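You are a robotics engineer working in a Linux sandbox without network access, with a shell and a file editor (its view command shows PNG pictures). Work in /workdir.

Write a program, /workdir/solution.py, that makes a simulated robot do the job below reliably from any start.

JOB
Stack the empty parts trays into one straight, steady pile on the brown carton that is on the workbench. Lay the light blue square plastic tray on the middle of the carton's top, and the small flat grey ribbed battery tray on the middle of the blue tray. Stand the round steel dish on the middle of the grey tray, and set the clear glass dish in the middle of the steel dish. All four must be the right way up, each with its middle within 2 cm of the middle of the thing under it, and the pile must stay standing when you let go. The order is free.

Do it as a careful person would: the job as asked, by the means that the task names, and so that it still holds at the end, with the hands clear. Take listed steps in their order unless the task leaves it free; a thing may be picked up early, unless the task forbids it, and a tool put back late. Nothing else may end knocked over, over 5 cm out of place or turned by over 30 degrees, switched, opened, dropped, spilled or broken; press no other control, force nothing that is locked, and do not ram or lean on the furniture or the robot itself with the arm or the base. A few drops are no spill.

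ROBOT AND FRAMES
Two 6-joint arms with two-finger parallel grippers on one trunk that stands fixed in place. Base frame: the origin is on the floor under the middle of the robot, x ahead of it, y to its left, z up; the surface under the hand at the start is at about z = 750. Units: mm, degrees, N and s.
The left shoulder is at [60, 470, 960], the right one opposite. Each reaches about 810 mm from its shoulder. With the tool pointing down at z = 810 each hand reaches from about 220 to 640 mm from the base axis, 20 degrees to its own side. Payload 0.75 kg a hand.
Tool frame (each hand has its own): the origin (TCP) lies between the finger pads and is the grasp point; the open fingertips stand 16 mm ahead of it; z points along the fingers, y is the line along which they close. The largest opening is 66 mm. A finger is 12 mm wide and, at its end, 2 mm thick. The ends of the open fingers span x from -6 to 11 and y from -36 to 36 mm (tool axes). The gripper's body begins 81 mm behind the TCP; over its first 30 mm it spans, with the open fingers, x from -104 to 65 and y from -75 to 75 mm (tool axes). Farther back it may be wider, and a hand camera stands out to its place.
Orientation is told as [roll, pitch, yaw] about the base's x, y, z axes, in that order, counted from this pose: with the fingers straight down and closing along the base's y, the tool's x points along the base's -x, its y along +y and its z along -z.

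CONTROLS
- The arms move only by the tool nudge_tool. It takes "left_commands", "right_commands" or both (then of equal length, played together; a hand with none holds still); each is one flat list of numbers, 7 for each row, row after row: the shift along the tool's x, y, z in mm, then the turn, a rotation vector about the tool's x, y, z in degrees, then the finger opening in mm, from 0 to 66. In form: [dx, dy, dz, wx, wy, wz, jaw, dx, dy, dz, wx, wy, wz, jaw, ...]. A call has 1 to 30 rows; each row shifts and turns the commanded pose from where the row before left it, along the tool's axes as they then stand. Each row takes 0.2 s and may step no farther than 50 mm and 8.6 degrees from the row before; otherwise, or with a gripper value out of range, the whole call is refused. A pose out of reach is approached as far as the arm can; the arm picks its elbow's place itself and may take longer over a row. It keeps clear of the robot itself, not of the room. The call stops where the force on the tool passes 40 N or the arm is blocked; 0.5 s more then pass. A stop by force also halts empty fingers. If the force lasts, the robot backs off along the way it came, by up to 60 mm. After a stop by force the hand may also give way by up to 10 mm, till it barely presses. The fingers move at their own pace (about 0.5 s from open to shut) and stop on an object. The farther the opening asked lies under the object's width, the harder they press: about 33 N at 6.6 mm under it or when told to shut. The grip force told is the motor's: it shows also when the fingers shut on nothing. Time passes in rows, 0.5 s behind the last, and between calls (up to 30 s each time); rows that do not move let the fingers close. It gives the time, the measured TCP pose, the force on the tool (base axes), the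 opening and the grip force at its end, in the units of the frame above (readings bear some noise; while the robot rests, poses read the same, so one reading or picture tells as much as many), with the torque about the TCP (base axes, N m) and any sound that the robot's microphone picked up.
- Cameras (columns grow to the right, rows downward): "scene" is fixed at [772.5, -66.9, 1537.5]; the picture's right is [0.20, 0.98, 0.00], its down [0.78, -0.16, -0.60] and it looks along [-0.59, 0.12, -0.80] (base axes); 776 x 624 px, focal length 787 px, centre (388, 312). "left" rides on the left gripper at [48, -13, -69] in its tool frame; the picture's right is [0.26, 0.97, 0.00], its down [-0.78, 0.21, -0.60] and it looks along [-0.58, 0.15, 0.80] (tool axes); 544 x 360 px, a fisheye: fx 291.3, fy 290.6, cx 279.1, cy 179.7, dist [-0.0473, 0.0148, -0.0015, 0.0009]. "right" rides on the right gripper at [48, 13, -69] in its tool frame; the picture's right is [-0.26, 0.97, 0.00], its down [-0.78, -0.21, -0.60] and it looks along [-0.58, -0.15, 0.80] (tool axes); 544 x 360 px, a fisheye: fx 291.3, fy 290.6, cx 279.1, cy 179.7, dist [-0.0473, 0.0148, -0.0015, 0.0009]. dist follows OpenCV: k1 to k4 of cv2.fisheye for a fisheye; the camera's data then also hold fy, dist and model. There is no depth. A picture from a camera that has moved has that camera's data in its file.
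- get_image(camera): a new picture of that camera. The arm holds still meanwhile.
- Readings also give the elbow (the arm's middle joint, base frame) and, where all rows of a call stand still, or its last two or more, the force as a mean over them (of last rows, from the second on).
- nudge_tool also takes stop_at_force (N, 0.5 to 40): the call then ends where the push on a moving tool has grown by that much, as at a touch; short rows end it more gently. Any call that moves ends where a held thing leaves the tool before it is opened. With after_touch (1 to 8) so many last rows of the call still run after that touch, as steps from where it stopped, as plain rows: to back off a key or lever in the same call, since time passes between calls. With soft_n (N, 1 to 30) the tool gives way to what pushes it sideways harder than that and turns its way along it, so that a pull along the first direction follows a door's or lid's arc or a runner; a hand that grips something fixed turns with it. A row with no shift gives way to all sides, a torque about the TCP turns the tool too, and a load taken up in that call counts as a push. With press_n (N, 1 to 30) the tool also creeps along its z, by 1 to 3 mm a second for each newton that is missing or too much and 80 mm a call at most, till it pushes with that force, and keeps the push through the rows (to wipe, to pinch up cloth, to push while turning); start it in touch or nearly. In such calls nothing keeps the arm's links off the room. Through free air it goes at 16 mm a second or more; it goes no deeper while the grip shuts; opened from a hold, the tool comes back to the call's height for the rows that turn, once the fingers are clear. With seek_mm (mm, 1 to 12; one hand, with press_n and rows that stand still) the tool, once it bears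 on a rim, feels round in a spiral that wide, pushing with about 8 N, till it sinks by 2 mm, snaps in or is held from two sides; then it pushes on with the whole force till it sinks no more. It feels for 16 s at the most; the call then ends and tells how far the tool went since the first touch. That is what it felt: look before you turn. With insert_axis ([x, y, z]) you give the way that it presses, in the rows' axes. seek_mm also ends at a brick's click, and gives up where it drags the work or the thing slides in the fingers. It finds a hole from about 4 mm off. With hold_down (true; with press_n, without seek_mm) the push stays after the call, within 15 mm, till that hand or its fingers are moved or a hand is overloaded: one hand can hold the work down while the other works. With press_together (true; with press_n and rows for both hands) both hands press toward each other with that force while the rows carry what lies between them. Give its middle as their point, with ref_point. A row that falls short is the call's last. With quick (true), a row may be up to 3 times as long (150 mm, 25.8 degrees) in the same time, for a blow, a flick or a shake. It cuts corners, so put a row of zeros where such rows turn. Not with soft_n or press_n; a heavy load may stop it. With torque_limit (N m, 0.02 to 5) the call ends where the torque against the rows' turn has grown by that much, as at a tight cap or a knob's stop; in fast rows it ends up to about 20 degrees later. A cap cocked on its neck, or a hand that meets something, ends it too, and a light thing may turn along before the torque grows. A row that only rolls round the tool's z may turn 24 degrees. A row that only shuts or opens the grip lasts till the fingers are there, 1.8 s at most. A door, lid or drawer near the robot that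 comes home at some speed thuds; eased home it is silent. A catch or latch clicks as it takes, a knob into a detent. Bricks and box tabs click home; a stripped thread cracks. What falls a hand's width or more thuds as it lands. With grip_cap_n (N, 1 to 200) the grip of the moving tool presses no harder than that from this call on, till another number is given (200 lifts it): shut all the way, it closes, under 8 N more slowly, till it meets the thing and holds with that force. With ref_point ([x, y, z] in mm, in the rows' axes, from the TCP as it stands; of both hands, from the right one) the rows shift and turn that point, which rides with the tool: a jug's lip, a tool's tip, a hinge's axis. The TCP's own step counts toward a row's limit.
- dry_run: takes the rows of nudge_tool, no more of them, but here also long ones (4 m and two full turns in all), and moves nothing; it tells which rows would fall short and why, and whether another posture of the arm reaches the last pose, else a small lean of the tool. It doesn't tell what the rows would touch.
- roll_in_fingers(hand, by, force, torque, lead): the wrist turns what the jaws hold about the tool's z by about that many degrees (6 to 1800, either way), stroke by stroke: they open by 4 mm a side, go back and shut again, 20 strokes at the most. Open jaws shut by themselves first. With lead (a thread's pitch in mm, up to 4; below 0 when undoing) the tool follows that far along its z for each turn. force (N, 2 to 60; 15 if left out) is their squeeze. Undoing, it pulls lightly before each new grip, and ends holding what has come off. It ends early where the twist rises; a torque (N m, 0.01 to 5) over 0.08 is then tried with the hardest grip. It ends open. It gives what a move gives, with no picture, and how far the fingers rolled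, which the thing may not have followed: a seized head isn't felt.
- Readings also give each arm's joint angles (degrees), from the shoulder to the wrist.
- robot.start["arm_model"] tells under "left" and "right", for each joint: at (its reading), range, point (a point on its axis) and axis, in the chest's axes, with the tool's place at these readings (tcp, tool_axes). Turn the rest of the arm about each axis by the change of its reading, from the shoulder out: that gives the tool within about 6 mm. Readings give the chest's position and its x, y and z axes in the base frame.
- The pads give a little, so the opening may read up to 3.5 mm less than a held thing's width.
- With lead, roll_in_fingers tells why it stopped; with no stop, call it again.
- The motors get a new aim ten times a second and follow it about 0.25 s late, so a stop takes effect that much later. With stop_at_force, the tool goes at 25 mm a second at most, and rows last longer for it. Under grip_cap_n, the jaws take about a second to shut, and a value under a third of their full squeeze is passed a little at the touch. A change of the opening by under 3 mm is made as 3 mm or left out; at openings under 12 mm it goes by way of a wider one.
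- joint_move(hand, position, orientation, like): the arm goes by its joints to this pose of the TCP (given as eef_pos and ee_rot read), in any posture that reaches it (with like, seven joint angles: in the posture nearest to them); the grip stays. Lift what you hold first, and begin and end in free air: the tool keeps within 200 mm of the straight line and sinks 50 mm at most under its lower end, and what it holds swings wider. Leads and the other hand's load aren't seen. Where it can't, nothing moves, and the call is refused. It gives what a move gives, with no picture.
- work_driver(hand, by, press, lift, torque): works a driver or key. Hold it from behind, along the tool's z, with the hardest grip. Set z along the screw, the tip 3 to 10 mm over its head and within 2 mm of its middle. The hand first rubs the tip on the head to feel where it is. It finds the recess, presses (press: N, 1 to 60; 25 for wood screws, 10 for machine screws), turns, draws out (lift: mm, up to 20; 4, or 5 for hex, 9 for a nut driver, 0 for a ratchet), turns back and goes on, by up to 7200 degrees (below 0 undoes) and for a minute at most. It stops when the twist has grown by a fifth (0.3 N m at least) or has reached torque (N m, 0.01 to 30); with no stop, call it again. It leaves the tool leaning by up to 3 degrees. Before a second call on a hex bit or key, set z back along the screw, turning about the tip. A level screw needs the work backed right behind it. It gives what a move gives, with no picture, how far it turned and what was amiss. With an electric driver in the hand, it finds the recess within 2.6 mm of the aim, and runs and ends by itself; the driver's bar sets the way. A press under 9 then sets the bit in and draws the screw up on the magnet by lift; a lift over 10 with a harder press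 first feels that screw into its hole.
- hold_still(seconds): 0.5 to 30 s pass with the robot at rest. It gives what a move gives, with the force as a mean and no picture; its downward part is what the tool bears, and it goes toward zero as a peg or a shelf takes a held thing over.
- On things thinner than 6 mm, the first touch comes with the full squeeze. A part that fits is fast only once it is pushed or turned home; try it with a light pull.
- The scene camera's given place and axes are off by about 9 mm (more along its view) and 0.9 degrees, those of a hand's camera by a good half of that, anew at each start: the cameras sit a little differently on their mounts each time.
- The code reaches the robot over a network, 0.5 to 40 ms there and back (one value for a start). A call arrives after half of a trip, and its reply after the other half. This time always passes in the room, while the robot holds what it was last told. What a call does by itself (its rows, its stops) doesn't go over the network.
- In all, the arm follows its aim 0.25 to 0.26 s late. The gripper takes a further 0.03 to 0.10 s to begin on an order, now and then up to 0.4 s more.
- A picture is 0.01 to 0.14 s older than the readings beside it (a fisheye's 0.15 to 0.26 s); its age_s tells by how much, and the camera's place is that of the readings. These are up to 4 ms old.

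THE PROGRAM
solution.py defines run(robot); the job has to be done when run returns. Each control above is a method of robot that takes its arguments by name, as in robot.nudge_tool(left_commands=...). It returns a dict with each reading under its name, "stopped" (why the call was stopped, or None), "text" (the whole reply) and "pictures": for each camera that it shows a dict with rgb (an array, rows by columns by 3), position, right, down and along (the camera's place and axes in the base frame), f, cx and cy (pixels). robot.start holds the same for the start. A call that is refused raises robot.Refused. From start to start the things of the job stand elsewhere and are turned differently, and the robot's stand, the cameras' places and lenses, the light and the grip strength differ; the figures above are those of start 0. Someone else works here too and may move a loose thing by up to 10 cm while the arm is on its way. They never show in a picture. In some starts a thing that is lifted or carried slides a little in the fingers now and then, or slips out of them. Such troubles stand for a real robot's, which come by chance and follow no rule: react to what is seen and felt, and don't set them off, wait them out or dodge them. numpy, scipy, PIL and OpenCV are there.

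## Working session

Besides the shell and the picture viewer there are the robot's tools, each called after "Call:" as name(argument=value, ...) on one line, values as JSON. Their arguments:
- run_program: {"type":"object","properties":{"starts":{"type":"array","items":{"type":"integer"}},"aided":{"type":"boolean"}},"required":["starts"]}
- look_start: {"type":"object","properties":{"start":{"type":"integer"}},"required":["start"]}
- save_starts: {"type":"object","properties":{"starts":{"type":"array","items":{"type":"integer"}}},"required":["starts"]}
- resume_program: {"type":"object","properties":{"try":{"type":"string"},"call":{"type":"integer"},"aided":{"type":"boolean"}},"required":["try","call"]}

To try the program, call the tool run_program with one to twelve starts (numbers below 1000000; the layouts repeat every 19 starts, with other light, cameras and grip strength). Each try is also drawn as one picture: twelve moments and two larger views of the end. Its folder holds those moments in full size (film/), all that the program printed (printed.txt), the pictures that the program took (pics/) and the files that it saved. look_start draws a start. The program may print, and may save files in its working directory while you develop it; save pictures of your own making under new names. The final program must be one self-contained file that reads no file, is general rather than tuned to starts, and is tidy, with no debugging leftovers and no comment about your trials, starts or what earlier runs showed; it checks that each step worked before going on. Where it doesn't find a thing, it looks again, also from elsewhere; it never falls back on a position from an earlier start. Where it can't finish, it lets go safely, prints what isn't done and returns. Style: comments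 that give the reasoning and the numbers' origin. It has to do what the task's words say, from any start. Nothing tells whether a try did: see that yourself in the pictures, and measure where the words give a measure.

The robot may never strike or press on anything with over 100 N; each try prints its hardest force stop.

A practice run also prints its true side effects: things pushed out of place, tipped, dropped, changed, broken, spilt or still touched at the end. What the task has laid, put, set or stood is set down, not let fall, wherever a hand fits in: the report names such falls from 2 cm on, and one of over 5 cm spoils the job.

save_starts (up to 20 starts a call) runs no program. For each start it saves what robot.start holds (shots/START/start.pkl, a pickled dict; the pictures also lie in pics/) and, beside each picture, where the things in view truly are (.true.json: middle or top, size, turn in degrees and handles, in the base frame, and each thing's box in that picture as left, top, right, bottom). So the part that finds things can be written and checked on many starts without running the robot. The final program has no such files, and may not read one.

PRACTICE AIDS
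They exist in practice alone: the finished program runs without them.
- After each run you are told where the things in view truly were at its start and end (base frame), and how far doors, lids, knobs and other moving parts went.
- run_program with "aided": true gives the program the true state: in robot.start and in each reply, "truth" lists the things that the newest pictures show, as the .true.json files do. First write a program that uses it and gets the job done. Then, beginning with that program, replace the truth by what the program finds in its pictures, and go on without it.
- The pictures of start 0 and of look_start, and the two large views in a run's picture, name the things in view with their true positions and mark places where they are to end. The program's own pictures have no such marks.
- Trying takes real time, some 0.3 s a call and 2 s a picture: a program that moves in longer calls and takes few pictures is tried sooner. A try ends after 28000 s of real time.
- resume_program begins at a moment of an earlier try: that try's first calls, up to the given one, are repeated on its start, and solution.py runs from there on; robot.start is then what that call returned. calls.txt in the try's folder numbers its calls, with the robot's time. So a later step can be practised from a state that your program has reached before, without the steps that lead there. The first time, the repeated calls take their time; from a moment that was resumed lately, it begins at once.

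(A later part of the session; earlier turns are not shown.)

```bash
cd /workdir && cat src/40_arm.py src/50_plan.py
```

```text
MOUNT = {side: Pose(Rotation.from_matrix(np.transpose([[0.256 * s, 0.967, 0], [-0.775, 0.205 * s, -0.598],
                                                       [-0.578, 0.153 * s, 0.802]])).as_matrix(),
                    [47.5, -12.7 * s, -69.3])
         for side, s in (('left', 1), ('right', -1))}
TIP_NEAR, TIP_FAR, TIP_BACK = (8.5, 0, 15.3), (-1.4, 0, 15.3), (8.5, 1.7, 15.3)
BACK_EDGE, FAR_EDGE = (14.3, 14.8, -14), (-15.4, 3.9, -24)
FINGER_WEDGE = [TIP_NEAR, TIP_FAR, TIP_BACK, BACK_EDGE, FAR_EDGE, (18, 25, -34), (16, 2, -34), (-28, 6, -60)]
FINGER_ROOT = [(x, y, z) for x, z in ((22, -31), (29, -40), (28, -56), (0, -60)) for y in (1, 14, 27)]
HAND_BODY = ([(x, y, -81) for x in (-35, 35) for y in (-75, -40, 0, 40, 75)]
             + [(x, y, -81) for x in (-104, 65) for y in (-30, 30)] + [(48, 0, -60), (40, 0, -140)])
REACH = 578


def on_finger(points, opening, side):
    return (np.array(points, float) + [0, opening / 2, 0]) * [1, side, 1]


class Arm:
    JOINTS = [0, 1, 3, 4, 5, 6]
    LAG = np.array([[-0.2, -1.8, -0.4, 0.05, -0.35, -0.3], [0.1, 0.65, 0.5, 0.35, 0.2, 0.1]])

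    def __init__(self, robot, side):
        self.robot, self.side = robot, side
        self.sign = 1 if side == 'left' else -1
        model = robot.start['arm_model'][side]
        chest = Pose(np.transpose(robot.start['chest axes']), robot.start['chest position'])
        self.home = np.array(model['at'])[self.JOINTS]
        self.points = chest(np.array(model['point'])[self.JOINTS])
        self.axes = np.array(model['axis'])[self.JOINTS] @ chest.R.T
        self.axes /= np.linalg.norm(self.axes, axis=1, keepdims=True)
        self.home_tool = chest @ Pose(Rotation.from_matrix(np.transpose(model['tool_axes'])).as_matrix(), model['tcp'])
        self.shoulder = self.points[1]
        self.links = np.linalg.norm(np.diff([*self.points[[1, 2, 4]], self.home_tool.p], axis=0), axis=1)
        self.lag = self.LAG.copy()
        self.bias = np.zeros(6)
        J = self.forward(self.home)[1]
        self.bias_cov = np.linalg.inv(np.diag(1 / np.array([1.5, 1.5, 1.5, 3, 2, 3.5]) ** 2) + J[:3].T @ J[:3] / 6 ** 2)
        self.read(robot.start)
        self.command = self.forward(self.q)[0]
        self.jaw = 66
        self.mount = self.find_mount(robot.start['pictures'][side])
        self.wood = None
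        self.wood = self.view(robot.start['pictures'][side]).bench_tint()

    def forward(self, q):
        so_far, points, axes = Pose(np.eye(3), np.zeros(3)), [], []
        for point, axis, angle in zip(self.points, self.axes, q - self.home):
            points.append(so_far(point))
            axes.append(so_far.R @ axis)
            R = turn(axis * angle)
            so_far = so_far @ Pose(R, point - R @ point)
        tool = so_far @ self.home_tool
        return tool, np.hstack([np.radians(np.cross(axes, tool.p - points)), axes]).T

    def inverse(self, pose, q):
        for _ in range(40):
            tool, J = self.forward(q)
            error = pose.minus(tool)
            if np.abs(error).max() < 0.01:
                break
            step = np.linalg.solve(J.T @ J + 0.01 * np.eye(6), J.T @ error)
            q = q + step * min(1, 15 / np.abs(step).max())
        return q

    def wrist(self, tool):
        """The wrist's centre as seen from the shoulder."""
        return tool.p - self.links[2] * tool.R[:, 2] - self.shoulder

    def azimuth(self, point):
        return np.degrees(np.arctan2(*(point - self.shoulder)[1::-1]))

    def posture(self, tool):
        """Distance from shoulder to wrist, and the forearm's roll, the wrist's bend and the hand's spin."""
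        wrist = self.wrist(tool)
        distance = np.linalg.norm(wrist)
        upper, fore, _ = self.links
        droop = np.arccos(np.clip((fore ** 2 + distance ** 2 - upper ** 2) / (2 * fore * distance), -1, 1))
        forearm = Rotation.from_euler('ZY', [np.arctan2(wrist[1], wrist[0]), droop - np.arcsin(wrist[2] / distance)])
        hand = Rotation.from_matrix(tool.R[:, ::-1] * [1, 1, -1])
        return (distance, *(forearm.inv() * hand).as_euler('XYX', degrees=True))

    def within_reach(self, tool):
        wrist = self.wrist(tool)
        return tool.moved(wrist * min(0, (REACH + 10) / np.linalg.norm(wrist) - 1))

    def read(self, reply):
        R = Rotation.from_euler('xyz', reply[self.side + '_ee_rot'], degrees=True).as_matrix() @ DOWN
        joints = np.array(reply[self.side + '_joint angles'])[self.JOINTS]
        self.q = self.inverse(Pose(R, reply[self.side + '_eef_pos']), joints)
        self.opening = reply[self.side + '_width']

    @property
    def tool(self):
        return self.forward(self.q + self.bias)[0]

    def send(self, pose, jaw=None, speed=120, rest=1):
        self.jaw = self.jaw if jaw is None else jaw
        shift, spin = pose.p - self.command.p, turn_of(self.command.R.T @ pose.R)
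        n = int(max(1, np.ceil(np.linalg.norm(shift) / (0.2 * speed)), np.ceil(np.linalg.norm(spin) / 6)))
        rows = [[*(self.command.R @ turn(spin * i / n)).T @ shift / n, *spin / n, self.jaw] for i in range(n)]
        rows += [[0] * 6 + [self.jaw]] * rest
        for i in range(0, len(rows), 30):
            flat = [float(v) for row in rows[i:i + 30] for v in row]
            reply = self.robot.nudge_tool(**{self.side + '_commands': flat})
            self.read(reply)
            if reply['stopped']:
                self.command = self.forward(self.q)[0]
                raise Trouble(f"the {self.side} arm was stopped: {reply['stopped']}")
        self.command = pose

    def move(self, pose, jaw=None, speed=120, within=None, touching=False):
        pose = self.within_reach(pose)
        goal = self.inverse(pose, self.q + self.bias) - self.bias
        aim, joints, way = self.inverse(self.command, self.q), np.arange(6), np.full(6, -1)
        for _ in range(5 if within else 1):
            start, error, before = self.q, goal - self.q, way
            way = (error > 0).astype(int)
            fresh = np.where(way == before, aim + error, goal + self.lag[way, joints])
            aim = np.where(np.abs(error) > [0.04, 0.05, 0.08, 0.15, 0.15, 0.3], fresh, aim)
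            self.send(self.forward(aim)[0], jaw, speed)
            if not touching:
                lag = np.clip(aim - self.q, self.LAG[way, joints] - 0.9, self.LAG[way, joints] + 0.9)
                self.lag[way, joints] += 0.5 * (lag - self.lag[way, joints]) * (np.abs(self.q - start) > 0.8)
                aim = self.q + np.clip(aim - self.q, self.LAG[0] - 1.3, self.LAG[1] + 1.3)
                self.command = self.forward(aim)[0]
            if within and np.linalg.norm(self.tool.p - pose.p) < within:
                break

    def set_jaw(self, jaw):
        self.send(self.command, jaw, rest=4)

    def relax(self):
        """Takes the spring load out of the joints by commanding the very pose that they have."""
        self.send(self.forward(self.q)[0], speed=40)

    def view(self, picture):
        tool = self.tool
        fingers = [tool(on_finger(part, self.opening, s)) for part in (FINGER_WEDGE, FINGER_ROOT) for s in (1, -1)]
        return View(picture, tool @ self.mount, self.wood).without(*fingers)

    def look(self):
        picture = self.robot.get_image(camera=self.side)['pictures'][self.side]
        self.q = self.inverse(camera_of(picture) @ MOUNT[self.side].inv(), self.q)
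        return self.view(picture)

    def find_mount(self, picture):
        lines = (TIP_BACK, BACK_EDGE), (TIP_NEAR, TIP_FAR), (TIP_FAR, FAR_EDGE)
        edges = np.vstack([segment(*on_finger(line, self.opening, s), step=1.5) for line in lines for s in (1, -1)])
        view = View(picture, MOUNT[self.side])
        fits = [fit(view, lambda eye: edges, level(*start), (6, 6, 6, 0.4, 0.4, 0.4), (24, 12, 6, 3, 2), level(0, 0, 0))
                for start in itertools.product((-6, 6), repeat=3)]
        return max(fits, key=lambda f: f.score).pose.inv() @ MOUNT[self.side]

    def learn_level(self, view, found, z):
        tool, J = self.forward(self.q + self.bias)
        H = np.vstack([J[2] + np.radians(np.cross(J[3:].T, found.pose.p - tool.p))[:, 2], J[3], J[4]])
        error = level(*found.pose.p[:2], z, found.pose.yaw).minus(found.pose)[2:5]
        cov = self.bias_cov + 0.1 ** 2 * np.eye(6)
        noise = 2 * np.linalg.inv(found.weight)[2:5, 2:5] + np.diag([2.0, 0.4, 0.4]) ** 2
        surprise = np.linalg.inv(H @ cov @ H.T + noise)
        if error @ surprise @ error > 25:
            return found.pose
        gain = cov @ H.T @ surprise
        self.bias = self.bias + gain @ error
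        self.bias_cov = cov - gain @ H @ cov
        view.camera = self.tool @ self.mount
        pose = self.tool @ tool.inv() @ found.pose
        return level(*pose.p[:2], z, pose.yaw)


LEANS = (5, 14, 22, 29, 35, 41, 47)
PLATFORM_FRONT, PLATFORM_TOP = 185, 850

Plan = namedtuple('Plan', 'cost arm grasp way_out goal')
NO_PLAN = Plan(np.inf, None, None, None, None)


def grasp_pose(thing, arm, lean, wall):
    """The tool's pose in the thing's frame, and the direction along the wall in which the fingers come and go."""
    grip, side = thing.grip, level(0, 0, 0, wall)
    roll = turn([arm.sign * grip.slope, 0, 0])
    R = roll @ turn([0, -lean, 0]) @ DOWN
    p = [-grip.back, -arm.sign * grip.walls[wall], 0] - R @ [3.5, 0, 15.3 - grip.depth / 2]
    p[2] = grip.tip - min((R @ TIP_NEAR)[2], (R @ TIP_FAR)[2])
    return side @ Pose(R, p), side.R @ roll[:, 2]


def wrist_is_free(roll, bend, spin):
    return abs(roll) < 100 and bend > 18 and abs(spin) < 150


def strain(arm, tool):
    distance, roll, bend, spin = arm.posture(tool)
    if distance > REACH or not wrist_is_free(roll, bend, spin):
        return np.inf
    return (max(0, distance - 500) / 55) ** 2 + (max(0, 40 - bend) / 15) ** 2 + (roll / 80) ** 2 + (spin / 110) ** 2


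def crowding(tool, opening, obstacles):
    points = tool(np.vstack([HAND_BODY, *(on_finger(FINGER_WEDGE + FINGER_ROOT, opening, s) for s in (1, -1))]))
    gaps = [np.maximum(points[:, 0] - PLATFORM_FRONT, points[:, 2] - PLATFORM_TOP), points[:len(HAND_BODY), 2] - BENCH - 10]
    gap = np.concatenate(gaps + [thing.gap(pose, points) for thing, pose in obstacles]).min()
    return np.inf if gap < 3 else (max(0, 25 - gap) / 10) ** 2


def grasp_cost(arm, thing, pose, grasp, where):
    cost = strain(arm, pose @ grasp)
    if cost == np.inf:
        return cost
    beside = [(other, at) for other, at in where.items() if other is not thing and at.beside(pose) > 40]
    return (cost + strain(arm, (pose @ grasp).raised(50))) / 2 + crowding(pose @ grasp, thing.grip.opening, beside)


def easy_way(arm, first, last):
    """Whether the straight way between two tool poses keeps the wrist bent and its joints in range."""
    height = max(first.p[2], last.p[2]) + 40
    first, last = (tool.raised(height - tool.p[2]) for tool in (first, last))
    return all(wrist_is_free(*arm.posture(first.moved(part * last.minus(first)))[1:]) for part in (0.2, 0.4, 0.6, 0.8))


def best_plan(arms, thing, start, goals, where):
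    """The cheapest way to take the thing from start to one of the goals, given as (pose, extra cost)."""
    plans = []
    for arm, lean in itertools.product(arms, LEANS):
        picks = [(grasp_cost(arm, thing, start, grasp, where), grasp, way_out)
                 for grasp, way_out in (grasp_pose(thing, arm, lean, wall) for wall in thing.grip.walls)]
        plans += [Plan(cost + grasp_cost(arm, thing, goal, grasp, where) + extra + (lean / 28) ** 2,
                       arm, grasp, way_out, goal)
                  for cost, grasp, way_out in sorted(picks, key=lambda pick: pick[0])[:3] if cost < np.inf
                  for goal, extra in goals]
    for plan in sorted(plans, key=lambda plan: plan.cost):
        if plan.cost < np.inf and easy_way(plan.arm, start @ plan.grasp, plan.goal @ plan.grasp):
            return plan
    return NO_PLAN


def seats(thing, under):
    """The poses in which the thing sits on the middle of the one under it, which has the pose given."""
    yaws = (under.yaw + 90, under.yaw - 90) if thing is GREY else under.yaw + np.arange(0, 360, 15)
    return [level(*under.p[:2], under.p[2] + thing.under.seat, yaw) for yaw in yaws]


def look_pose(arm, point, distance):
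    for lean in (10, 20, 30, 40):
        R = turn([0, 0, arm.azimuth(point)]) @ turn([0, -lean, 0]) @ DOWN
        tool = Pose(R, point - R @ (arm.mount.p + distance * np.array([-0.37, 0.1 * arm.sign, 0.92])))
        if np.linalg.norm(arm.wrist(tool)) < REACH - 15:
            break
    return tool
```

```bash
cd /workdir && cat src/60_job.py dev/trace.py
```

```text
TRIES = 7
LEVEL_SIGMA = (10, 10, 4, 1.5, 1.5, 4)


class Job:
    def __init__(self, robot):
        self.robot = robot
        self.arms = [Arm(robot, side) for side in ('left', 'right')]
        self.where = {}
        self.pile = [CARTON]
        self.handled = set()
        self.unconfirmed = set()
        self.mirages = []
        self.scene_shift = None
        self.held = None
        self.tries = dict.fromkeys(ORDER, 0)

    # Moving about.

    def skyline(self):
        return max([BENCH + 54] + [pose.p[2] + thing.height for thing, pose in self.where.items()
                                   if not (self.held and thing is self.held.thing)])

    def travel(self, arm, pose, jaw=None):
        hang = arm.tool.p[2] - self.held.thing.body(arm.tool @ self.held.pose)[:, 2].min() if self.held else 20
        height = max(self.skyline() + hang + 30, min(arm.tool.p[2], pose.p[2]))
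        speed = 110 if self.held else 200
        if arm.tool.beside(pose) > 25 or np.abs(pose.minus(arm.tool)[3:]).max() > 15:
            if arm.tool.p[2] < height - 5:
                arm.move(arm.tool.raised(height - arm.tool.p[2]), speed=80)
            if pose.p[2] < height - 5:
                arm.move(pose.raised(height - pose.p[2]), jaw, speed)
                speed = 80
        arm.move(pose, jaw, speed)

    def park(self, arm):
        pose = Pose(DOWN, [310, 400 * arm.sign, 960])
        if arm.tool.beside(pose) > 30:
            self.travel(arm, pose, 66)

    def look_at(self, arm, point, distance):
        self.park(next(other for other in self.arms if other is not arm))
        self.travel(arm, look_pose(arm, np.array(point, float), distance), 66)
        return arm.look()

    # Finding things.

    def scene(self):
        picture = self.robot.get_image(camera='scene')['pictures']['scene']
        view = View(picture, camera_of(picture).moved(self.scene_shift if self.scene_shift is not None else (0, 0, 0)))
        view.wood = view.bench_tint()
        return view

    def load(self):
        """The bodies of the things piled on the carton, in the carton's frame."""
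        return [layer.body(self.where[CARTON].inv() @ self.where[layer]) for layer in self.pile[1:]]

    def sightings(self, view, thing):
        """(fit, height of its support) for everything in the picture that may be this thing, best first."""
        places = [(BENCH, WORKSPACE, False)]
        if thing is BLUE:
            places.append((BENCH + REEL.height, WORKSPACE, False))
        if thing in self.handled:
            for layer in self.pile:
                at = self.where[layer].p
                places.append((at[2] + layer.seat, at[:2] + np.outer([-1, 1], [layer.radius] * 2), layer is not CARTON))
        load = self.load() if thing is CARTON else ()
        found = [(f, z) for z, region, piled in places for f in search(view, thing, z, region, piled, load)]
        return sorted(found, key=lambda sighting: -quality(sighting[0]))

    def note(self, thing, pose):
        if thing is CARTON and CARTON in self.where:
            before = self.where[CARTON]
            pose = level(*pose.p, before.yaw + wrap(pose.yaw - before.yaw, 180))
            for layer in self.pile[1:]:
                self.where[layer] = pose @ before.inv() @ self.where[layer]
        if thing is BLUE and thing not in self.handled and pose.p[2] > BENCH + 30:
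            self.where[REEL] = level(*pose.p[:2], BENCH)
        self.where[thing] = pose

    def survey(self, view, things, from_scene):
        """Notes roughly where these things are, and returns those that the picture does not show."""
        missing = []
        for thing in things:
            found = [(f, z) for f, z in self.sightings(view, thing)
                     if not (from_scene and any(t is thing and f.pose.beside(at) < 25 for t, at in self.mirages))]
            if found:
                self.note(thing, level(*found[0][0].pose.p[:2], found[0][1], found[0][0].pose.yaw))
            else:
                missing.append(thing)
        return missing

    def find(self, things):
        for arm in self.arms:
            self.park(arm)
        things = self.survey(self.scene(), things, True)
        left, right = self.arms
        for arm, x, y in ((left, 330, 160), (right, 330, -160), (left, 380, 340), (right, 380, -340),
                          (left, 480, 80), (right, 480, -80), (left, 300, 0), (right, 300, 0)):
            if things:
                things = self.survey(self.look_at(arm, (x, y, BENCH), 320), things, False)
        self.lost = set(things)

    def inspect(self, arm, thing):
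        """Measures the thing with the hand's camera from close by, and returns that view."""
        for _ in range(3):
            before = self.where[thing]
            top = before.p + [0, 0, thing.height]
            view = self.look_at(arm, top, 150 + 1.25 * thing.radius)
            found = self.sightings(view, thing)
            if not found:
                self.mirages.append((thing, before))
                self.lost.add(thing)
                raise Trouble(f'the {thing} is not where it was last seen')
            found, z = found[0]
            pose = level(*found.pose.p[:2], z) if thing is GLASS else arm.learn_level(view, found, z)
            self.note(thing, pose)
            if self.scene_shift is None and pose.beside(before) < 50:
                self.scene_shift = np.r_[(pose.p - before.p)[:2], 0]
                for other in set(self.where) - {thing} - self.handled:
                    self.where[other] = self.where[other].moved(self.scene_shift)
            if pose.beside(before) < 45:
                return view
        raise Trouble(f'the {thing} is seen at a different place each time')

    def inspect_pile(self, arm):
        """Measures every layer that shows, and takes the top one off the list unless it sits well."""
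        view = self.inspect(arm, CARTON)
        for i, layer in enumerate(self.pile[1:], 1):
            rest = view.without(*(upper.body(self.where[upper]) for upper in self.pile[i + 1:]))
            found = track(rest, layer, self.where[layer], (8, 8, 3, 3, 3, 5), True, around(8))
            if layer is self.pile[-1]:
                self.judge(layer, found)
            elif found.score > 0.6 and found.seen > 0.35 and layer is not GREY:
                self.where[layer] = level(*found.pose.p[:2], self.where[layer].p[2], found.pose.yaw)

    def judge(self, thing, found):
        under = self.where[thing.under]
        z = under.p[2] + thing.under.seat
        slack = 1 if self.tries[thing] < 3 else 1.6
        off, high, tilt = found.pose.beside(under), found.pose.p[2] - z, found.pose.tilt
        if found.score > 0.5 and off < 10 * slack and abs(high) < 5 * slack and tilt < (8 if thing is GLASS else 4) * slack:
            self.where[thing] = level(*found.pose.p[:2], z, found.pose.yaw)
            return
        self.pile.pop()
        raise Trouble(f'the {thing} does not sit well on the {thing.under}')

    # Planning.

    def seat_goals(self, thing):
        goals = seats(thing, self.where[thing.under])
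        if thing is not BLUE or GREY not in self.where:
            return [(goal, 0) for goal in goals]
        onward = [best_plan(self.arms, GREY, self.where[GREY], [(seat, 0) for seat in seats(GREY, goal)], self.where).cost
                  for goal in goals[:12]]
        return [(goal, min(cost, 9) + 0.3 * (i % 6 > 0)) for i, (goal, cost) in enumerate(zip(goals, 2 * onward))]

    def free_spots(self, thing, near):
        view = self.scene()
        spots = [np.array([x, y, BENCH]) for x in range(250, 560, 20) for y in range(-400, 401, 20)]
        taken = []
        for spot in sorted(spots, key=lambda spot: np.linalg.norm(spot[:2] - near)):
            if (all(np.linalg.norm(spot - other) > 50 for other in taken)
                    and all(other.gap(at.raised(BENCH - at.p[2]), [spot])[0] > thing.radius + 25
                            for other, at in self.where.items() if other is not thing)
                    and is_bare(view, spot, thing.radius + 15)):
                taken.append(spot)
                yield spot

    def plan(self, thing):
        """Straight to the pile where that is comfortable, else first to a free spot from which it is."""
        start, goals = self.where[thing], self.seat_goals(thing)
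        direct = best_plan(self.arms, thing, start, goals, self.where)
        if direct.cost - min(extra for _, extra in goals) < 6.5:
            return direct
        stops = []
        for spot in itertools.islice(self.free_spots(thing, (330, 0)), 4):
            for yaw in range(0, 180, 180 if thing.round else 30):
                onward = best_plan(self.arms, thing, level(*spot, yaw), goals, self.where).cost
                if onward < direct.cost - 2:
                    stops += [(level(*spot, yaw + more), onward) for more in range(0, 360, 30 if thing.round else 180)]
        relay = best_plan(self.arms, thing, start, stops, self.where)
        if relay.cost == direct.cost == np.inf:
            raise Trouble(f'neither arm can take the {thing} to the pile')
        return relay if relay.cost < direct.cost + 2 else direct

    # Handling.

    def pick(self, plan, thing):
        arm, grip = plan.arm, thing.grip
        piled = self.where[thing].p[2] > BENCH + 52

        def above(gap):
            pose = self.where[thing]
            return (pose @ plan.grasp).moved(pose.R @ plan.way_out * (grip.depth + gap))

        self.travel(arm, above(18), grip.opening)
        for gap in (18, 5, 5, 5):
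            if gap < 18:
                arm.move(above(gap), speed=40, within=1.5)
            view, pose = arm.look(), self.where[thing]
            tilt = 0.5 if thing is GLASS else 1.5
            found = track(view, thing, pose, (10, 10, 4, tilt, tilt, 4), piled, around(8))
            if found.score < 0.5 or found.pose.beside(pose) > 22:
                raise Trouble(f'the {thing} is no longer under the hand')
            if pose.tilt > 1:
                self.where[thing] = found.pose
            else:
                self.where[thing] = (level(*found.pose.p[:2], pose.p[2], pose.yaw) if thing is GLASS
                                     else arm.learn_level(view, found, pose.p[2]))
            if gap == 5 and arm.tool.beside(above(gap)) < 3:
                break
        goal = above(-grip.depth - 1)
        arm.move(goal, speed=30, touching=True)
        if arm.tool.p[2] > goal.p[2] + 2 + grip.depth / 3:
            raise Trouble(f'the fingers did not get down beside the wall of the {thing}')
        arm.set_jaw(grip.shut)
        self.handled.add(thing)
        self.held = Hold(arm, thing, arm.tool.inv() @ self.where[thing], plan.grasp.R.T @ plan.way_out)
        if not grip.width[0] < arm.opening < grip.width[1] and thing is not STEEL:
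            self.let_go()
            raise Trouble(f'the fingers shut to {arm.opening:.1f} mm, which is not the {thing}')
        arm.move(arm.tool.raised(22), speed=40)
        self.check_hold()

    def check_hold(self):
        """Measures how the thing sits in the fingers now, and returns the view."""
        arm, thing = self.held.arm, self.held.thing
        view, tool = arm.look(), arm.tool
        expected, sigma = tool @ self.held.pose, (4, 4, 4, 4, 4, 4)
        found = track(view, thing, expected, sigma, True)
        if found.score < 0.6:
            slides = [tool @ level(0, 0, 0).moved((x, 0, z, 0, angle, 0)) @ self.held.pose
                      for x, z, angle in itertools.product((-6, 0, 6), (0, 6), (-14, 0, 14))]
            found = max([found] + [track(view, thing, pose, sigma, True) for pose in slides], key=quality)
        if found.score < 0.42:
            raise Trouble(f'the {thing} is not seen in the fingers')
        self.held = self.held._replace(pose=tool.inv() @ found.pose)
        return view

    def over(self, goal, height):
        """The tool's pose that has the held thing level at that height over its goal."""
        return goal.raised(height) @ self.held.pose.inv()

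    def choose_goal(self, goals):
        arm, thing = self.held.arm, self.held.thing
        cost, goal = min(((grasp_cost(arm, thing, goal, self.held.pose.inv(), self.where) + extra, goal)
                          for goal, extra in goals if easy_way(arm, arm.tool, self.over(goal, 0))),
                         key=lambda option: option[0], default=(np.inf, None))
        if cost == np.inf:
            raise Trouble(f'the {thing} cannot be set down there as it is held')
        return goal

    def sight_pile(self, view, goal):
        """The goal as this picture places the pile, or None if the pile is not seen where it was."""
        arm, thing = self.held.arm, self.held.thing
        mark = BLUE if thing is STEEL else thing.under
        covers = [] if thing is GLASS else [thing.body(arm.tool @ self.held.pose)]
        covers += [layer.body(self.where[layer]) for layer in self.pile[self.pile.index(mark) + 1:]]
        before = self.where[mark]
        found = track(view.without(*covers), mark, before, (6, 6, 2, 1, 1, 2), True, around(7))
        if found.score < 0.5:
            return None
        change = level(*found.pose.p[:2], before.p[2], found.pose.yaw) @ before.inv()
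        for layer in self.pile:
            self.where[layer] = change @ self.where[layer]
        return change @ goal

    def line_up(self, goal):
        """Brings the held thing to just over its seat; returns the corrected goal, or None if the pile has gone."""
        arm, thing = self.held.arm, self.held.thing
        rim = thing.under.height - thing.under.seat
        self.travel(arm, self.over(goal, rim + 35))
        for gap in (35, 16, 6, 6, 6, 6):
            if gap < 35:
                arm.move(self.over(goal, rim + gap), speed=40, within=1.2)
            goal = self.sight_pile(self.check_hold(), goal)
            if goal is None:
                return None
            error = (arm.tool @ self.held.pose).minus(goal)
            if gap == 6 and np.hypot(*error[:2]) < (1.8 if rim else 4) and np.abs(error[3:]).max() < 3:
                break
        return goal

    def lower(self, goal):
        """Lowers the held thing till it stands; tells whether it has got down to the goal's height."""
        arm = self.held.arm
        for _ in range(3):
            aim = self.over(goal, -3)
            arm.move(aim, speed=30, touching=True)
            self.check_hold()
            if (arm.tool @ self.held.pose).p[2] < goal.p[2] + 3:
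                return True
            if arm.tool.p[2] > aim.p[2] + 4:
                return False
        return False

    def let_go(self):
        (arm, thing, pose, way_out), self.held = self.held, None
        self.where[thing] = arm.tool @ pose
        arm.relax()
        arm.set_jaw(thing.grip.opening - 4)
        arm.move(arm.tool.moved(arm.tool.R @ way_out * (thing.grip.depth + 20)), speed=40)

    def stack(self, goal):
        arm, thing = self.held.arm, self.held.thing
        came_from = arm.tool
        for _ in range(4):
            lined_up = self.line_up(goal)
            if lined_up is None:
                self.travel(arm, came_from.raised(self.skyline() + 70 - came_from.p[2]))
                if self.survey(self.scene(), [CARTON], False):
                    raise Trouble('the pile is not seen')
                goal = self.choose_goal(self.seat_goals(thing))
            elif self.lower(lined_up):
                self.let_go()
                self.pile.append(thing)
                return
            else:
                goal = lined_up
        raise Trouble(f'the {thing} does not go down onto its seat')

    def put_on_bench(self, goal):
        arm = self.held.arm
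        self.travel(arm, self.over(goal, 20))
        self.check_hold()
        self.lower(goal)
        self.let_go()

    def add(self, thing):
        if self.lost & {CARTON, thing}:
            self.find([t for t in ORDER if t in self.lost])
            if self.lost & {CARTON, thing}:
                raise Trouble(f'the {CARTON if CARTON in self.lost else thing} is nowhere to be seen')
        arm = self.plan(thing).arm
        self.inspect_pile(arm)
        self.inspect(arm, thing)
        plan = self.plan(thing)
        if plan.arm is not arm:
            arm = plan.arm
            self.inspect_pile(arm)
            self.inspect(arm, thing)
        self.pick(plan, thing)
        if plan.goal.p[2] == BENCH:
            self.put_on_bench(plan.goal)
        else:
            self.stack(plan.goal)
            self.inspect_pile(arm)

    def recover(self):
        if self.held:
            arm, thing = self.held.arm, self.held.thing
            if arm.opening < thing.grip.width[0]:
                self.held = None
                self.lost.add(thing)
            else:
                spots = itertools.islice(self.free_spots(thing, self.where[thing].p[:2]), 6)
                self.put_on_bench(self.choose_goal([(level(*spot, yaw), 0) for spot in spots for yaw in range(0, 360, 30)]))

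    def run(self):
        self.lost = set(ORDER)
        while len(self.pile) < len(ORDER):
            thing = ORDER[len(self.pile)]
            self.tries[thing] += 1
            if self.tries[thing] > TRIES:
                break
            try:
                self.recover()
                self.add(thing)
            except Trouble as trouble:
                print(f'Trouble: {trouble}.')
        for arm in self.arms:
            self.park(arm)
        for thing in ORDER[len(self.pile):]:
            print(f'Not done: the {thing} is not on the {thing.under}.')


Hold = namedtuple('Hold', 'arm thing pose way_out')


def run(robot):
    Job(robot).run()


# ---- development trace ----
import pickle, time, traceback
np.set_printoptions(precision=1, suppress=True, linewidth=200)
_LOG = open('log.txt', 'w'); _S = {'truth': None, 't': 0, 'n': 0, 'job': None, 'views': []}
_NAME = {BLUE: 'board holder', GREY: 'battery tray', STEEL: 'steel parts dish', GLASS: 'glass dish', CARTON: 'sensor board carton'}
def _log(*a): print('%5.0f #%d' % (_S['t'], _S['n']), *a, file=_LOG, flush=True)
def _true(thing):
    for t in _S['truth'] or []:
        if t['name'] == _NAME.get(thing): return t
def _vs(thing, pose):
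    t = _true(thing)
    if not t: return 'at %s y%.0f t%.1f' % (pose.p, pose.yaw, pose.tilt)
    return 'err %s yaw %.0f tilt %.1f/%d' % (pose([0, 0, thing.height / 2]) - t['centre'], 0 if thing.round else wrap(pose.yaw - t['yaw'], 180), pose.tilt, t['tilt'])
class _Spy:
    def __init__(s, r): s.r = r; s.start = r.start; s.Refused = r.Refused
    def __getattr__(s, k):
        f = getattr(s.r, k)
        def g(**kw):
            o = f(**kw); _S['n'] += 1
            _S['truth'] = o.get('truth', _S['truth']); _S['t'] = o.get('t', _S['t'])
            if k == 'nudge_tool':
                _S['reply'] = o
                if o['stopped']: _log('STOPPED', o['stopped'], o['text'][:600])
                side = 'left' if 'left_commands' in kw else 'right'
                if np.linalg.norm(o[side + '_ft_force']) > 33: _log('   force', o[side + '_ft_force'])
            return o
        return g
def _wrap(cls, name, before=None, after=None):
    f = getattr(cls, name)
    def g(self, *a, **k):
        if before: before(self, *a, **k)
        o = f(self, *a, **k)
        if after: after(self, o, *a, **k)
        return o
    setattr(cls, name, g)
_track = track
def track(view, thing, expected, sigma, piled=False, nudges=()):
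    o = _track(view, thing, expected, sigma, piled, nudges)
    _log('   track', thing, '%.2f %.2f' % (o.score, o.seen), o.pose.minus(expected), _vs(thing, o.pose))
    _S['views'].append((_S['n'], thing.name, (view.camera.R, view.camera.p), (expected.R, expected.p), (o.pose.R, o.pose.p), np.packbits(view.hidden), piled, sigma, _true(thing)))
    return o
def _sight(self, o, view, thing):
    _log('   sight', thing, ' | '.join('%.2f %.2f z%d %s' % (f.score, f.seen, z, _vs(thing, f.pose)) + ' c%s' % np.array2string(np.array(colour_cues(view, thing, f.pose) or 0), precision=2) for f, z in o[:2]))
    _S['views'].append((_S['n'], thing.name, (view.camera.R, view.camera.p), None, None, np.packbits(view.hidden), view.wood, None, _true(thing)))
_wrap(Job, 'sightings', after=_sight)
def _plan(self, p, thing):
    a, b = p.arm.posture(self.where[thing] @ p.grasp), p.arm.posture(p.goal @ p.grasp)
    _log('PLAN', thing, p.arm.side, '%.1f' % p.cost, 'lean %.0f' % np.degrees(np.arctan2(abs(p.grasp.R[2, 0]), abs(p.grasp.R[2, 2]))), np.round(a), np.round(b), 'goal', p.goal.p, '%.0f' % p.goal.yaw)
_wrap(Job, 'plan', after=_plan)
for _n in ('pick', 'line_up', 'lower', 'let_go', 'inspect_pile', 'find', 'put_on_bench'):
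    _wrap(Job, _n, before=(lambda n: lambda self, *a: _log(n))(_n))
def _state(self, o, *a):
    out = []
    for th in self.pile:
        t = _true(th)
        if t: out.append('%s %s t%d' % (th.name[:5], np.array(t['centre']) - [0, 0, th.height / 2], t['tilt']))
    _log('PILE', *out)
_wrap(Job, 'inspect_pile', after=_state)
_wrap(Arm, 'set_jaw', after=lambda self, o, jaw: _log('   jaw', jaw, self.opening, _S['reply'][self.side + '_finger_force'], 'bias', self.bias))
def _moved(self, o, pose, jaw=None, speed=120, within=None, touching=False):
    e = self.tool.minus(pose)
    if touching or (within and np.linalg.norm(e[:3]) > 2) or np.linalg.norm(e[:3]) > 9: _log('   move', 'touch' if touching else '', e)
_wrap(Arm, 'move', after=_moved)
_print = print
def print(*a, **k):
    if 'file' not in k: _log('PRINT', *a)
    _print(*a, **k)
def run(robot):
    t0 = time.process_time()
    try: Job(_Spy(robot)).run()
    except Exception: _log(traceback.format_exc()); raise
    finally: _log('cpu %.0f' % (time.process_time() - t0)); pickle.dump((_S['views'], {k: {a: b for a, b in v.items() if a != 'rgb'} for k, v in robot.start['pictures'].items()}), open('views.pkl', 'wb'))
```

View /workdir/start0/pics/000_scene.png

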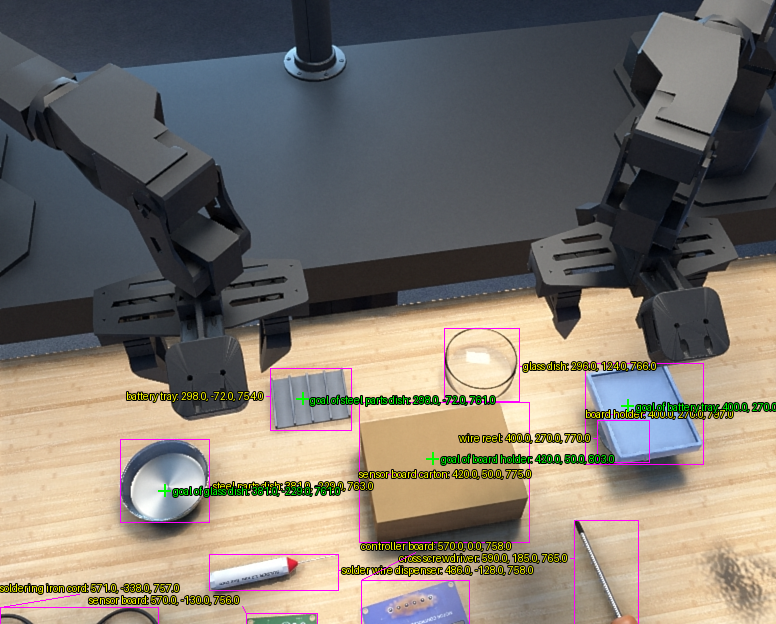

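```bash
cd /workdir && cat dev/lib.py dev/mont.py dev/zoom.py && ls runs/010_start0 runs/010_start0/pics | head -90 && cut -c1-190 runs/010_start0/log.txt | head -70; cat shots/0/pics/*scene.true.json | head -c 2500
```

```text
import glob,pickle,json,time,sys
exec(''.join(open(f).read() for f in sorted(glob.glob('/workdir/src/*.py'))))
np.set_printoptions(precision=2,suppress=True,linewidth=200)
NAME={BLUE:'board holder',GREY:'battery tray',STEEL:'steel parts dish',GLASS:'glass dish',CARTON:'sensor board carton',REEL:'wire reel'}
class Rb:
    def __init__(s,n): s.start=pickle.load(open(f'/workdir/shots/{n}/start.pkl','rb'))
def truth(n):
    T={t['name']:t for c in('left','right','scene') for t in json.load(open(f'/workdir/shots/{n}/pics/000_{c}.true.json'))['things']}
    return {k:level(*T[v]['centre'][:2],T[v]['foot_top_z'][0],T[v]['yaw']) for k,v in NAME.items() if v in T}
import sys,cv2,numpy as np
out,cols,sc=sys.argv[1],int(sys.argv[2]),float(sys.argv[3])
ims=[cv2.imread(f) for f in sys.argv[4:]]
h=max(i.shape[0] for i in ims); w=max(i.shape[1] for i in ims)
ims=[cv2.putText(cv2.copyMakeBorder(i,0,h-i.shape[0],0,w-i.shape[1],0),f.split('/')[-1][:-4],(3,h-6),0,0.5,(0,255,0),1) for i,f in zip(ims,sys.argv[4:])]
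while len(ims)%cols: ims.append(np.zeros_like(ims[0]))
m=np.vstack([np.hstack(ims[i:i+cols]) for i in range(0,len(ims),cols)])
cv2.imwrite(out,cv2.resize(m,None,fx=sc,fy=sc,interpolation=cv2.INTER_CUBIC if sc>1 else cv2.INTER_AREA))
import sys,cv2,numpy as np
# zoom.py out cols scale file:x0,y0,x1,y1 ...
out,cols,sc=sys.argv[1],int(sys.argv[2]),float(sys.argv[3])
ims=[]
for a in sys.argv[4:]:
    f,b=a.split(':'); b=[int(x) for x in b.split(',')]
    i=cv2.imread(f)[b[1]:b[3],b[0]:b[2]]
    ims.append(cv2.resize(i,None,fx=sc,fy=sc,interpolation=cv2.INTER_CUBIC))
h=max(i.shape[0] for i in ims); w=max(i.shape[1] for i in ims)
ims=[cv2.copyMakeBorder(i,0,h-i.shape[0],0,w-i.shape[1],0) for i in ims]
while len(ims)%cols: ims.append(np.zeros_like(ims[0]))
cv2.imwrite(out,np.vstack([np.hstack(ims[i:i+cols]) for i in range(0,len(ims),cols)]))
runs/010_start0:
calls.txt
film
film.png
log.txt
pics
printed.txt
solution.py
views.pkl

runs/010_start0/pics:
000_left.json
000_left.png
000_right.json
000_right.png
000_scene.json
000_scene.png
003_scene.json
003_scene.png
006_left.json
006_left.png
008_left.json
008_left.png
012_left.json
012_left.png
016_left.json
016_left.png
021_left.json
021_left.png
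024_left.json
024_left.png
027_left.json
027_left.png
033_left.json
033_left.png
038_left.json
038_left.png
041_left.json
041_left.png
045_left.json
045_left.png
050_left.json
050_left.png
055_left.json
055_left.png
058_left.json
058_left.png
062_left.json
062_left.png
064_left.json
064_left.png
069_left.json
069_left.png
071_left.json
071_left.png
075_left.json
075_left.png
078_left.json
078_left.png
083_left.json
083_left.png
086_left.json
086_left.png
089_left.json
089_left.png
093_left.json
093_left.png
098_left.json
098_left.png
100_left.json
100_left.png
104_left.json
104_left.png
110_left.json
110_left.png
115_left.json
115_left.png
119_left.json
119_left.png
125_left.json
125_left.png
131_left.json
131_left.png
133_left.json
133_left.png
140_left.json
140_left.png
144_right.json
144_right.png
146_scene.json
    0 #0 find
    4 #3    sight carton 0.86 1.00 z750 err [ 8.3  5.8 14.8] yaw -1 tilt 0.3/0 c[-0.21  0.03  0.  ] | 0.55 1.00 z750 err [26.2  6.6 11.6] yaw -2 tilt 2.5/0 c[-0.21  0.03 -0.1 ]
    4 #3    sight blue tray 0.74 1.00 z790 err [ 3.7 16.  -1.4] yaw -1 tilt 1.6/0 c[ 0.58 -0.03 -0.06] | 0.68 1.00 z750 err [ -2.7  22.  -14.2] yaw -0 tilt 0.8/0 c[ 0.58 -0.03 -0.06]
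    4 #3    sight grey tray 0.74 1.00 z750 err [0.3 7.9 8.6] yaw -1 tilt 1.7/0 c[ 0.38 -0.04  0.06]
    4 #3    sight steel dish 0.81 1.00 z750 err [-2.3  3.7  7.4] yaw 0 tilt 1.3/0 c[ 0.45 -0.03 -0.3 ] | 0.78 1.00 z750 err [-2.   3.8  7.8] yaw 0 tilt 1.3/0 c[ 0.45 -0.03 -0.3 ]
    4 #3    sight glass dish 0.85 1.00 z750 err [ 5.4 10.5  8.4] yaw 0 tilt 0.8/0 c[ 0.04 -0.   -0.15]
    4 #3 PLAN blue tray left 3.5 lean 5 [402.   4.  44. -37.] [518.  -4.  62.  42.] goal [428.4  55.6 800. ] -91
    4 #3 inspect_pile
   12 #5    sight carton 0.67 0.92 z750 err [ 1.  -6.4  1.7] yaw 1 tilt 1.2/0 c[-0.13  0.03 -0.02]
   12 #5 PILE carto [420.  50. 750.] t0
   15 #7    sight blue tray 0.92 1.00 z790 err [-2.3 -0.3 -0.9] yaw 1 tilt 1.2/0 c[ 0.9  -0.05 -0.01] | 0.69 1.00 z750 err [ 31.9  -7.7 -32.8] yaw -89 tilt 1.5/0 c[ 0.91 -0.05 -0.  ]
   15 #7 PLAN blue tray left 4.8 lean 14 [383.  15.  36. -52.] [515.   3.  51. -13.] goal [417.4  47.6 800. ] -44
   15 #7 pick
   21 #10    track blue tray 0.90 0.65 [-1.5 -0.1 -1.5 -0.9 -0.1 -0.2] err [-2.6 -0.9 -1.5] yaw 0 tilt 0.9/0
   24 #14    track blue tray 0.87 0.61 [ 0.3  0.5  0.1 -0.6  0.1  0.2] err [-2.   0.7  0.1] yaw -1 tilt 0.6/0
   26 #15    move touch [-0.5 -2.1  3.8 -0.3 -0.3 -0. ]
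   26 #15 PRINT Trouble: the fingers did not get down beside the wall of the blue tray.
   26 #15 PLAN blue tray left 4.8 lean 14 [380.  15.  35. -50.] [515.   3.  51. -13.] goal [417.4  47.6 800. ] -44
   26 #15 inspect_pile
   31 #18    sight carton 0.68 0.96 z750 err [-5.1 -2.6  0.5] yaw -1 tilt 0.4/0 c[-0.11  0.03 -0.03]
   31 #18 PILE carto [420.  50. 750.] t0
   34 #20    sight blue tray 0.91 1.00 z790 err [-4.2 -1.6 -1.1] yaw -1 tilt 0.9/0 c[ 0.91 -0.05 -0.01] | 0.69 1.00 z750 err [ 28.3  -8.5 -32.7] yaw 89 tilt 0.6/0 c[ 0.93 -0.05 -0.01]
   34 #20 PLAN blue tray left 5.1 lean 14 [376.  15.  35. -50.] [512.   3.  50. -10.] goal [414.4  47.5 800. ] -46
   34 #20 pick
   39 #23    track blue tray 0.86 0.66 [ 1.5  3.3 -0.6 -0.8  0.3  0.3] err [-1.7  1.2 -0.6] yaw -1 tilt 0.8/0
   43 #28    track blue tray 0.87 0.61 [ 0.2 -0.4  0.4 -0.3  0.2 -0.2] err [-1.2  1.   0.4] yaw -2 tilt 0.4/0
   44 #29    move touch [ 0.9 -2.2  3.8 -0.4 -0.4 -0.4]
   44 #29 PRINT Trouble: the fingers did not get down beside the wall of the blue tray.
   44 #29 PLAN blue tray left 5.1 lean 14 [376.  15.  35. -48.] [512.   3.  50. -10.] goal [414.4  47.5 800. ] -46
   44 #29 inspect_pile
   48 #32    sight carton 0.66 0.97 z750 err [-5.5 -2.9  0.1] yaw -2 tilt 0.4/0 c[-0.11  0.03 -0.03]
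   48 #32 PILE carto [420.  50. 750.] t0
   51 #34    sight blue tray 0.91 1.00 z790 err [-3.8 -3.  -0.7] yaw -2 tilt 0.8/0 c[ 0.91 -0.05 -0.01] | 0.69 1.00 z750 err [ 29.9 -10.4 -32. ] yaw 87 tilt 1.2/0 c[ 0.92 -0.05 -0.01]
   51 #34 PLAN blue tray left 5.3 lean 14 [374.  15.  34. -48.] [511.   3.  50. -10.] goal [414.1  46.8 800. ] 133
   51 #34 pick
   57 #37    track blue tray 0.87 0.66 [ 2.9  4.  -0.3 -0.6  0.3  0.3] err [-0.3  0.6 -0.3] yaw -2 tilt 0.7/0
   61 #42    track blue tray 0.90 0.61 [-0.3 -0.7  1.1 -0.   0.1 -0.2] err [-0.3  0.   1.1] yaw -3 tilt 0.1/0
   63 #43    move touch [ 0.3 -1.2  3.7 -0.3 -0.4 -0.1]
   63 #43 PRINT Trouble: the fingers did not get down beside the wall of the blue tray.
   63 #43 PLAN blue tray left 5.3 lean 14 [374.  15.  34. -47.] [511.   3.  50. -10.] goal [414.1  46.8 800. ] 133
   63 #43 inspect_pile
   67 #46    sight carton 0.68 0.98 z750 err [-5.5 -4.5  0.7] yaw -3 tilt 0.5/0 c[-0.1   0.03 -0.03]
   67 #46 PILE carto [420.  50. 750.] t0
   70 #48    sight blue tray 0.91 1.00 z790 err [-3.5 -2.5 -0.6] yaw -2 tilt 0.9/0 c[ 0.9  -0.05 -0.01] | 0.69 1.00 z750 err [ 28.2 -10.4 -31.8] yaw 88 tilt 0.4/0 c[ 0.92 -0.05 -0.01]
   70 #48 PLAN blue tray left 5.5 lean 14 [370.  15.  34. -47.] [512.   2.  50.  -9.] goal [413.8  45.3 800. ] 132
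   70 #48 pick
   76 #51    track blue tray 0.87 0.66 [ 2.8  3.8 -0.5 -0.4  0.2  0. ] err [-0.   0.9 -0.5] yaw -2 tilt 0.4/0
   77 #53    track blue tray 0.87 0.59 [-0.4  0.3 -0.4 -0.2  0.2  0.2] err [-0.4  1.3 -0.4] yaw -2 tilt 0.3/0
   79 #54    move touch [ 0.8 -1.3  3.9 -0.2 -0.2  0. ]
   79 #54 PRINT Trouble: the fingers did not get down beside the wall of the blue tray.
   79 #54 PLAN blue tray left 5.5 lean 14 [369.  15.  34. -47.] [512.   2.  50.  -9.] goal [413.8  45.3 800. ] 132
   79 #54 inspect_pile
   83 #57    sight carton 0.67 0.98 z750 err [-5.  -5.9  0.9] yaw -3 tilt 0.4/0 c[-0.1   0.03 -0.03]
   83 #57 PILE carto [420.  50. 750.] t0
   86 #59    sight blue tray 0.91 1.00 z790 err [-3.1 -3.2 -0.2] yaw -3 tilt 0.8/0 c[ 0.91 -0.05 -0.01] | 0.69 1.00 z750 err [ 28.8 -11.1 -31.4] yaw 87 tilt 0.5/0 c[ 0.92 -0.05 -0.01]
   86 #59 PLAN blue tray left 5.4 lean 14 [366.  14.  33. -45.] [513.   2.  50.  -9.] goal [414.4  44.2 800. ] 132
   86 #59 pick
   92 #62    track blue tray 0.86 0.66 [ 3.   4.6 -0.2 -0.5  0.4  0.4] err [ 0.4  1.2 -0.2] yaw -3 tilt 0.6/0
   94 #65    track blue tray 0.89 0.61 [-0.2 -0.9  0.3  0.   0.2 -0.2] err [0.3 0.3 0.3] yaw -3 tilt 0.2/0
   95 #66    move touch [ 0.2  0.2  3.7 -0.1 -0.5  0. ]
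   95 #66 PRINT Trouble: the fingers did not get down beside the wall of the blue tray.
   95 #66 PLAN blue tray left 5.4 lean 14 [366.  14.  33. -45.] [513.   2.  50.  -9.] goal [414.4  44.2 800. ] 132
   95 #66 inspect_pile
   99 #69    sight carton 0.67 0.98 z750 err [-5.  -4.5  0.6] yaw -3 tilt 0.6/0 c[-0.11  0.03 -0.02]
   99 #69 PILE carto [420.  50. 750.] t0
  102 #71    sight blue tray 0.90 1.00 z790 err [-3.4 -4.1  0.1] yaw -3 tilt 0.9/0 c[ 0.9  -0.05  0.  ] | 0.69 1.00 z750 err [ 28.2 -13.1 -30.1] yaw 87 tilt 0.7/0 c[ 0.92 -0.05 -0.  ]
  102 #71 PLAN blue tray left 5.5 lean 14 [362.  14.  33. -45.] [512.   2.  50.  -9.] goal [414.2  45.3 800. ] 132
  102 #71 pick
  108 #74    track blue tray 0.86 0.67 [ 3.9  5.4 -0.6 -0.5  0.5  0.3] err [ 0.9  1.2 -0.6] yaw -3 tilt 0.7/0
  110 #77    track blue tray 0.88 0.60 [-0.4 -0.5  0.5 -0.1  0.2 -0.1] err [0.7 0.8 0.5] yaw -3 tilt 0.2/0
{"time_s": 0.0, "things": [{"name": "board holder", "centre": [400.0, 270.0, 797.0], "size": [104.0, 90.0, 14.0], "yaw": 180.0, "tilt": 0, "foot_top_z": [790.0, 804.0], "box": [585, 363, 703, 464]}, {"name": "sensor board carton", "centre": [420.0, 50.0, 775.0], "size": [110.0, 150.0, 50.0], "yaw": 180.0, "tilt": 0, "foot_top_z": [750.0, 800.0], "box": [359, 402, 529, 542]}, {"name": "battery tray", "centre": [298.0, -72.0, 754.0], "size": [64.0, 84.0, 8.0], "yaw": 180.0, "tilt": 0, "foot_top_z": [750.0, 758.0], "box": [270, 368, 351, 430]}, {"name": "steel parts dish", "centre": [381.0, -229.0, 763.0], "size": [90.0, 88.0, 25.0], "yaw": 95.0, "tilt": 0, "foot_top_z": [750.0, 775.0], "box": [120, 439, 209, 522]}, {"name": "glass dish", "centre": [296.0, 124.0, 766.0], "size": [84.0, 82.0, 32.0], "yaw": 165.0, "tilt": 0, "foot_top_z": [750.0, 782.0], "box": [444, 328, 519, 401]}, {"name": "wire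 reel", "centre": [400.0, 270.0, 770.0], "size": [72.0, 70.0, 40.0], "yaw": 180.0, "tilt": 0, "foot_top_z": [750.0, 790.0], "box": [597, 420, 649, 462]}, {"name": "solder wire dispenser", "centre": [486.0, -128.0, 758.0], "size": [16.0, 16.0, 125.0], "yaw": 2.0, "tilt": 90, "foot_top_z": [747.0, 769.0], "box": [209, 554, 338, 590]}, {"name": "sensor board", "centre": [570.0, -130.0, 756.0], "size": [66.0, 80.0, 13.0], "yaw": -96.0, "tilt": 0, "foot_top_z": [750.0, 763.0], "box": [246, 613, 317, 624]}, {"name": "cross screwdriver", "centre": [590.0, 185.0, 765.0], "size": [204.0, 34.0, 31.0], "yaw": -175.0, "tilt": 0, "foot_top_z": [750.0, 781.0], "handles": [[646.0, 190.0, 765.0]], "box": [574, 520, 638, 624]}, {"name": "controller board", "centre": [570.0, 0.0, 758.0], "size": [94.0, 80.0, 17.0], "yaw": -83.0, "tilt": 0, "foot_top_z": [750.0, 767.0], "box": [361, 580, 469, 624]}, {"name": "fume extractor switch", "centre": [703.0, -163.0, 883.0], "handles": [[699.0, -163.0, 888.0]], "moves": "turns", "axis": [0.0, 1.0, 0.0], "pivot": [704.0, -163.0, 883.0], "now": -12.0, "shut_open": [-12.0, 12.0]}, {"name": "soldering iron", "centre": [677.0, -240.0, 794.0], "size": [24.0, 24.0, 195.0], "yaw": -90.0, "tilt": 90, "foot_top_z": [782.0, 807.0]}, {"name": "soldering iron cord", "centre": [571.0, -338.0, 757.0], "corners": [[519.0, -434.0, 752.0], [706.0, -360.0, 775.0], [579.0, -240.0, 794.0], [499.0, -266.0, 753.0]], "top_z": 795.0, "box": [0, 607, 158, 624]}, {"name": "antistatic brush", "centre": [672.0, 110.0, 756.0], "size": [142.0, 15.0, 20.0], "yaw": -172.0, "til
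```

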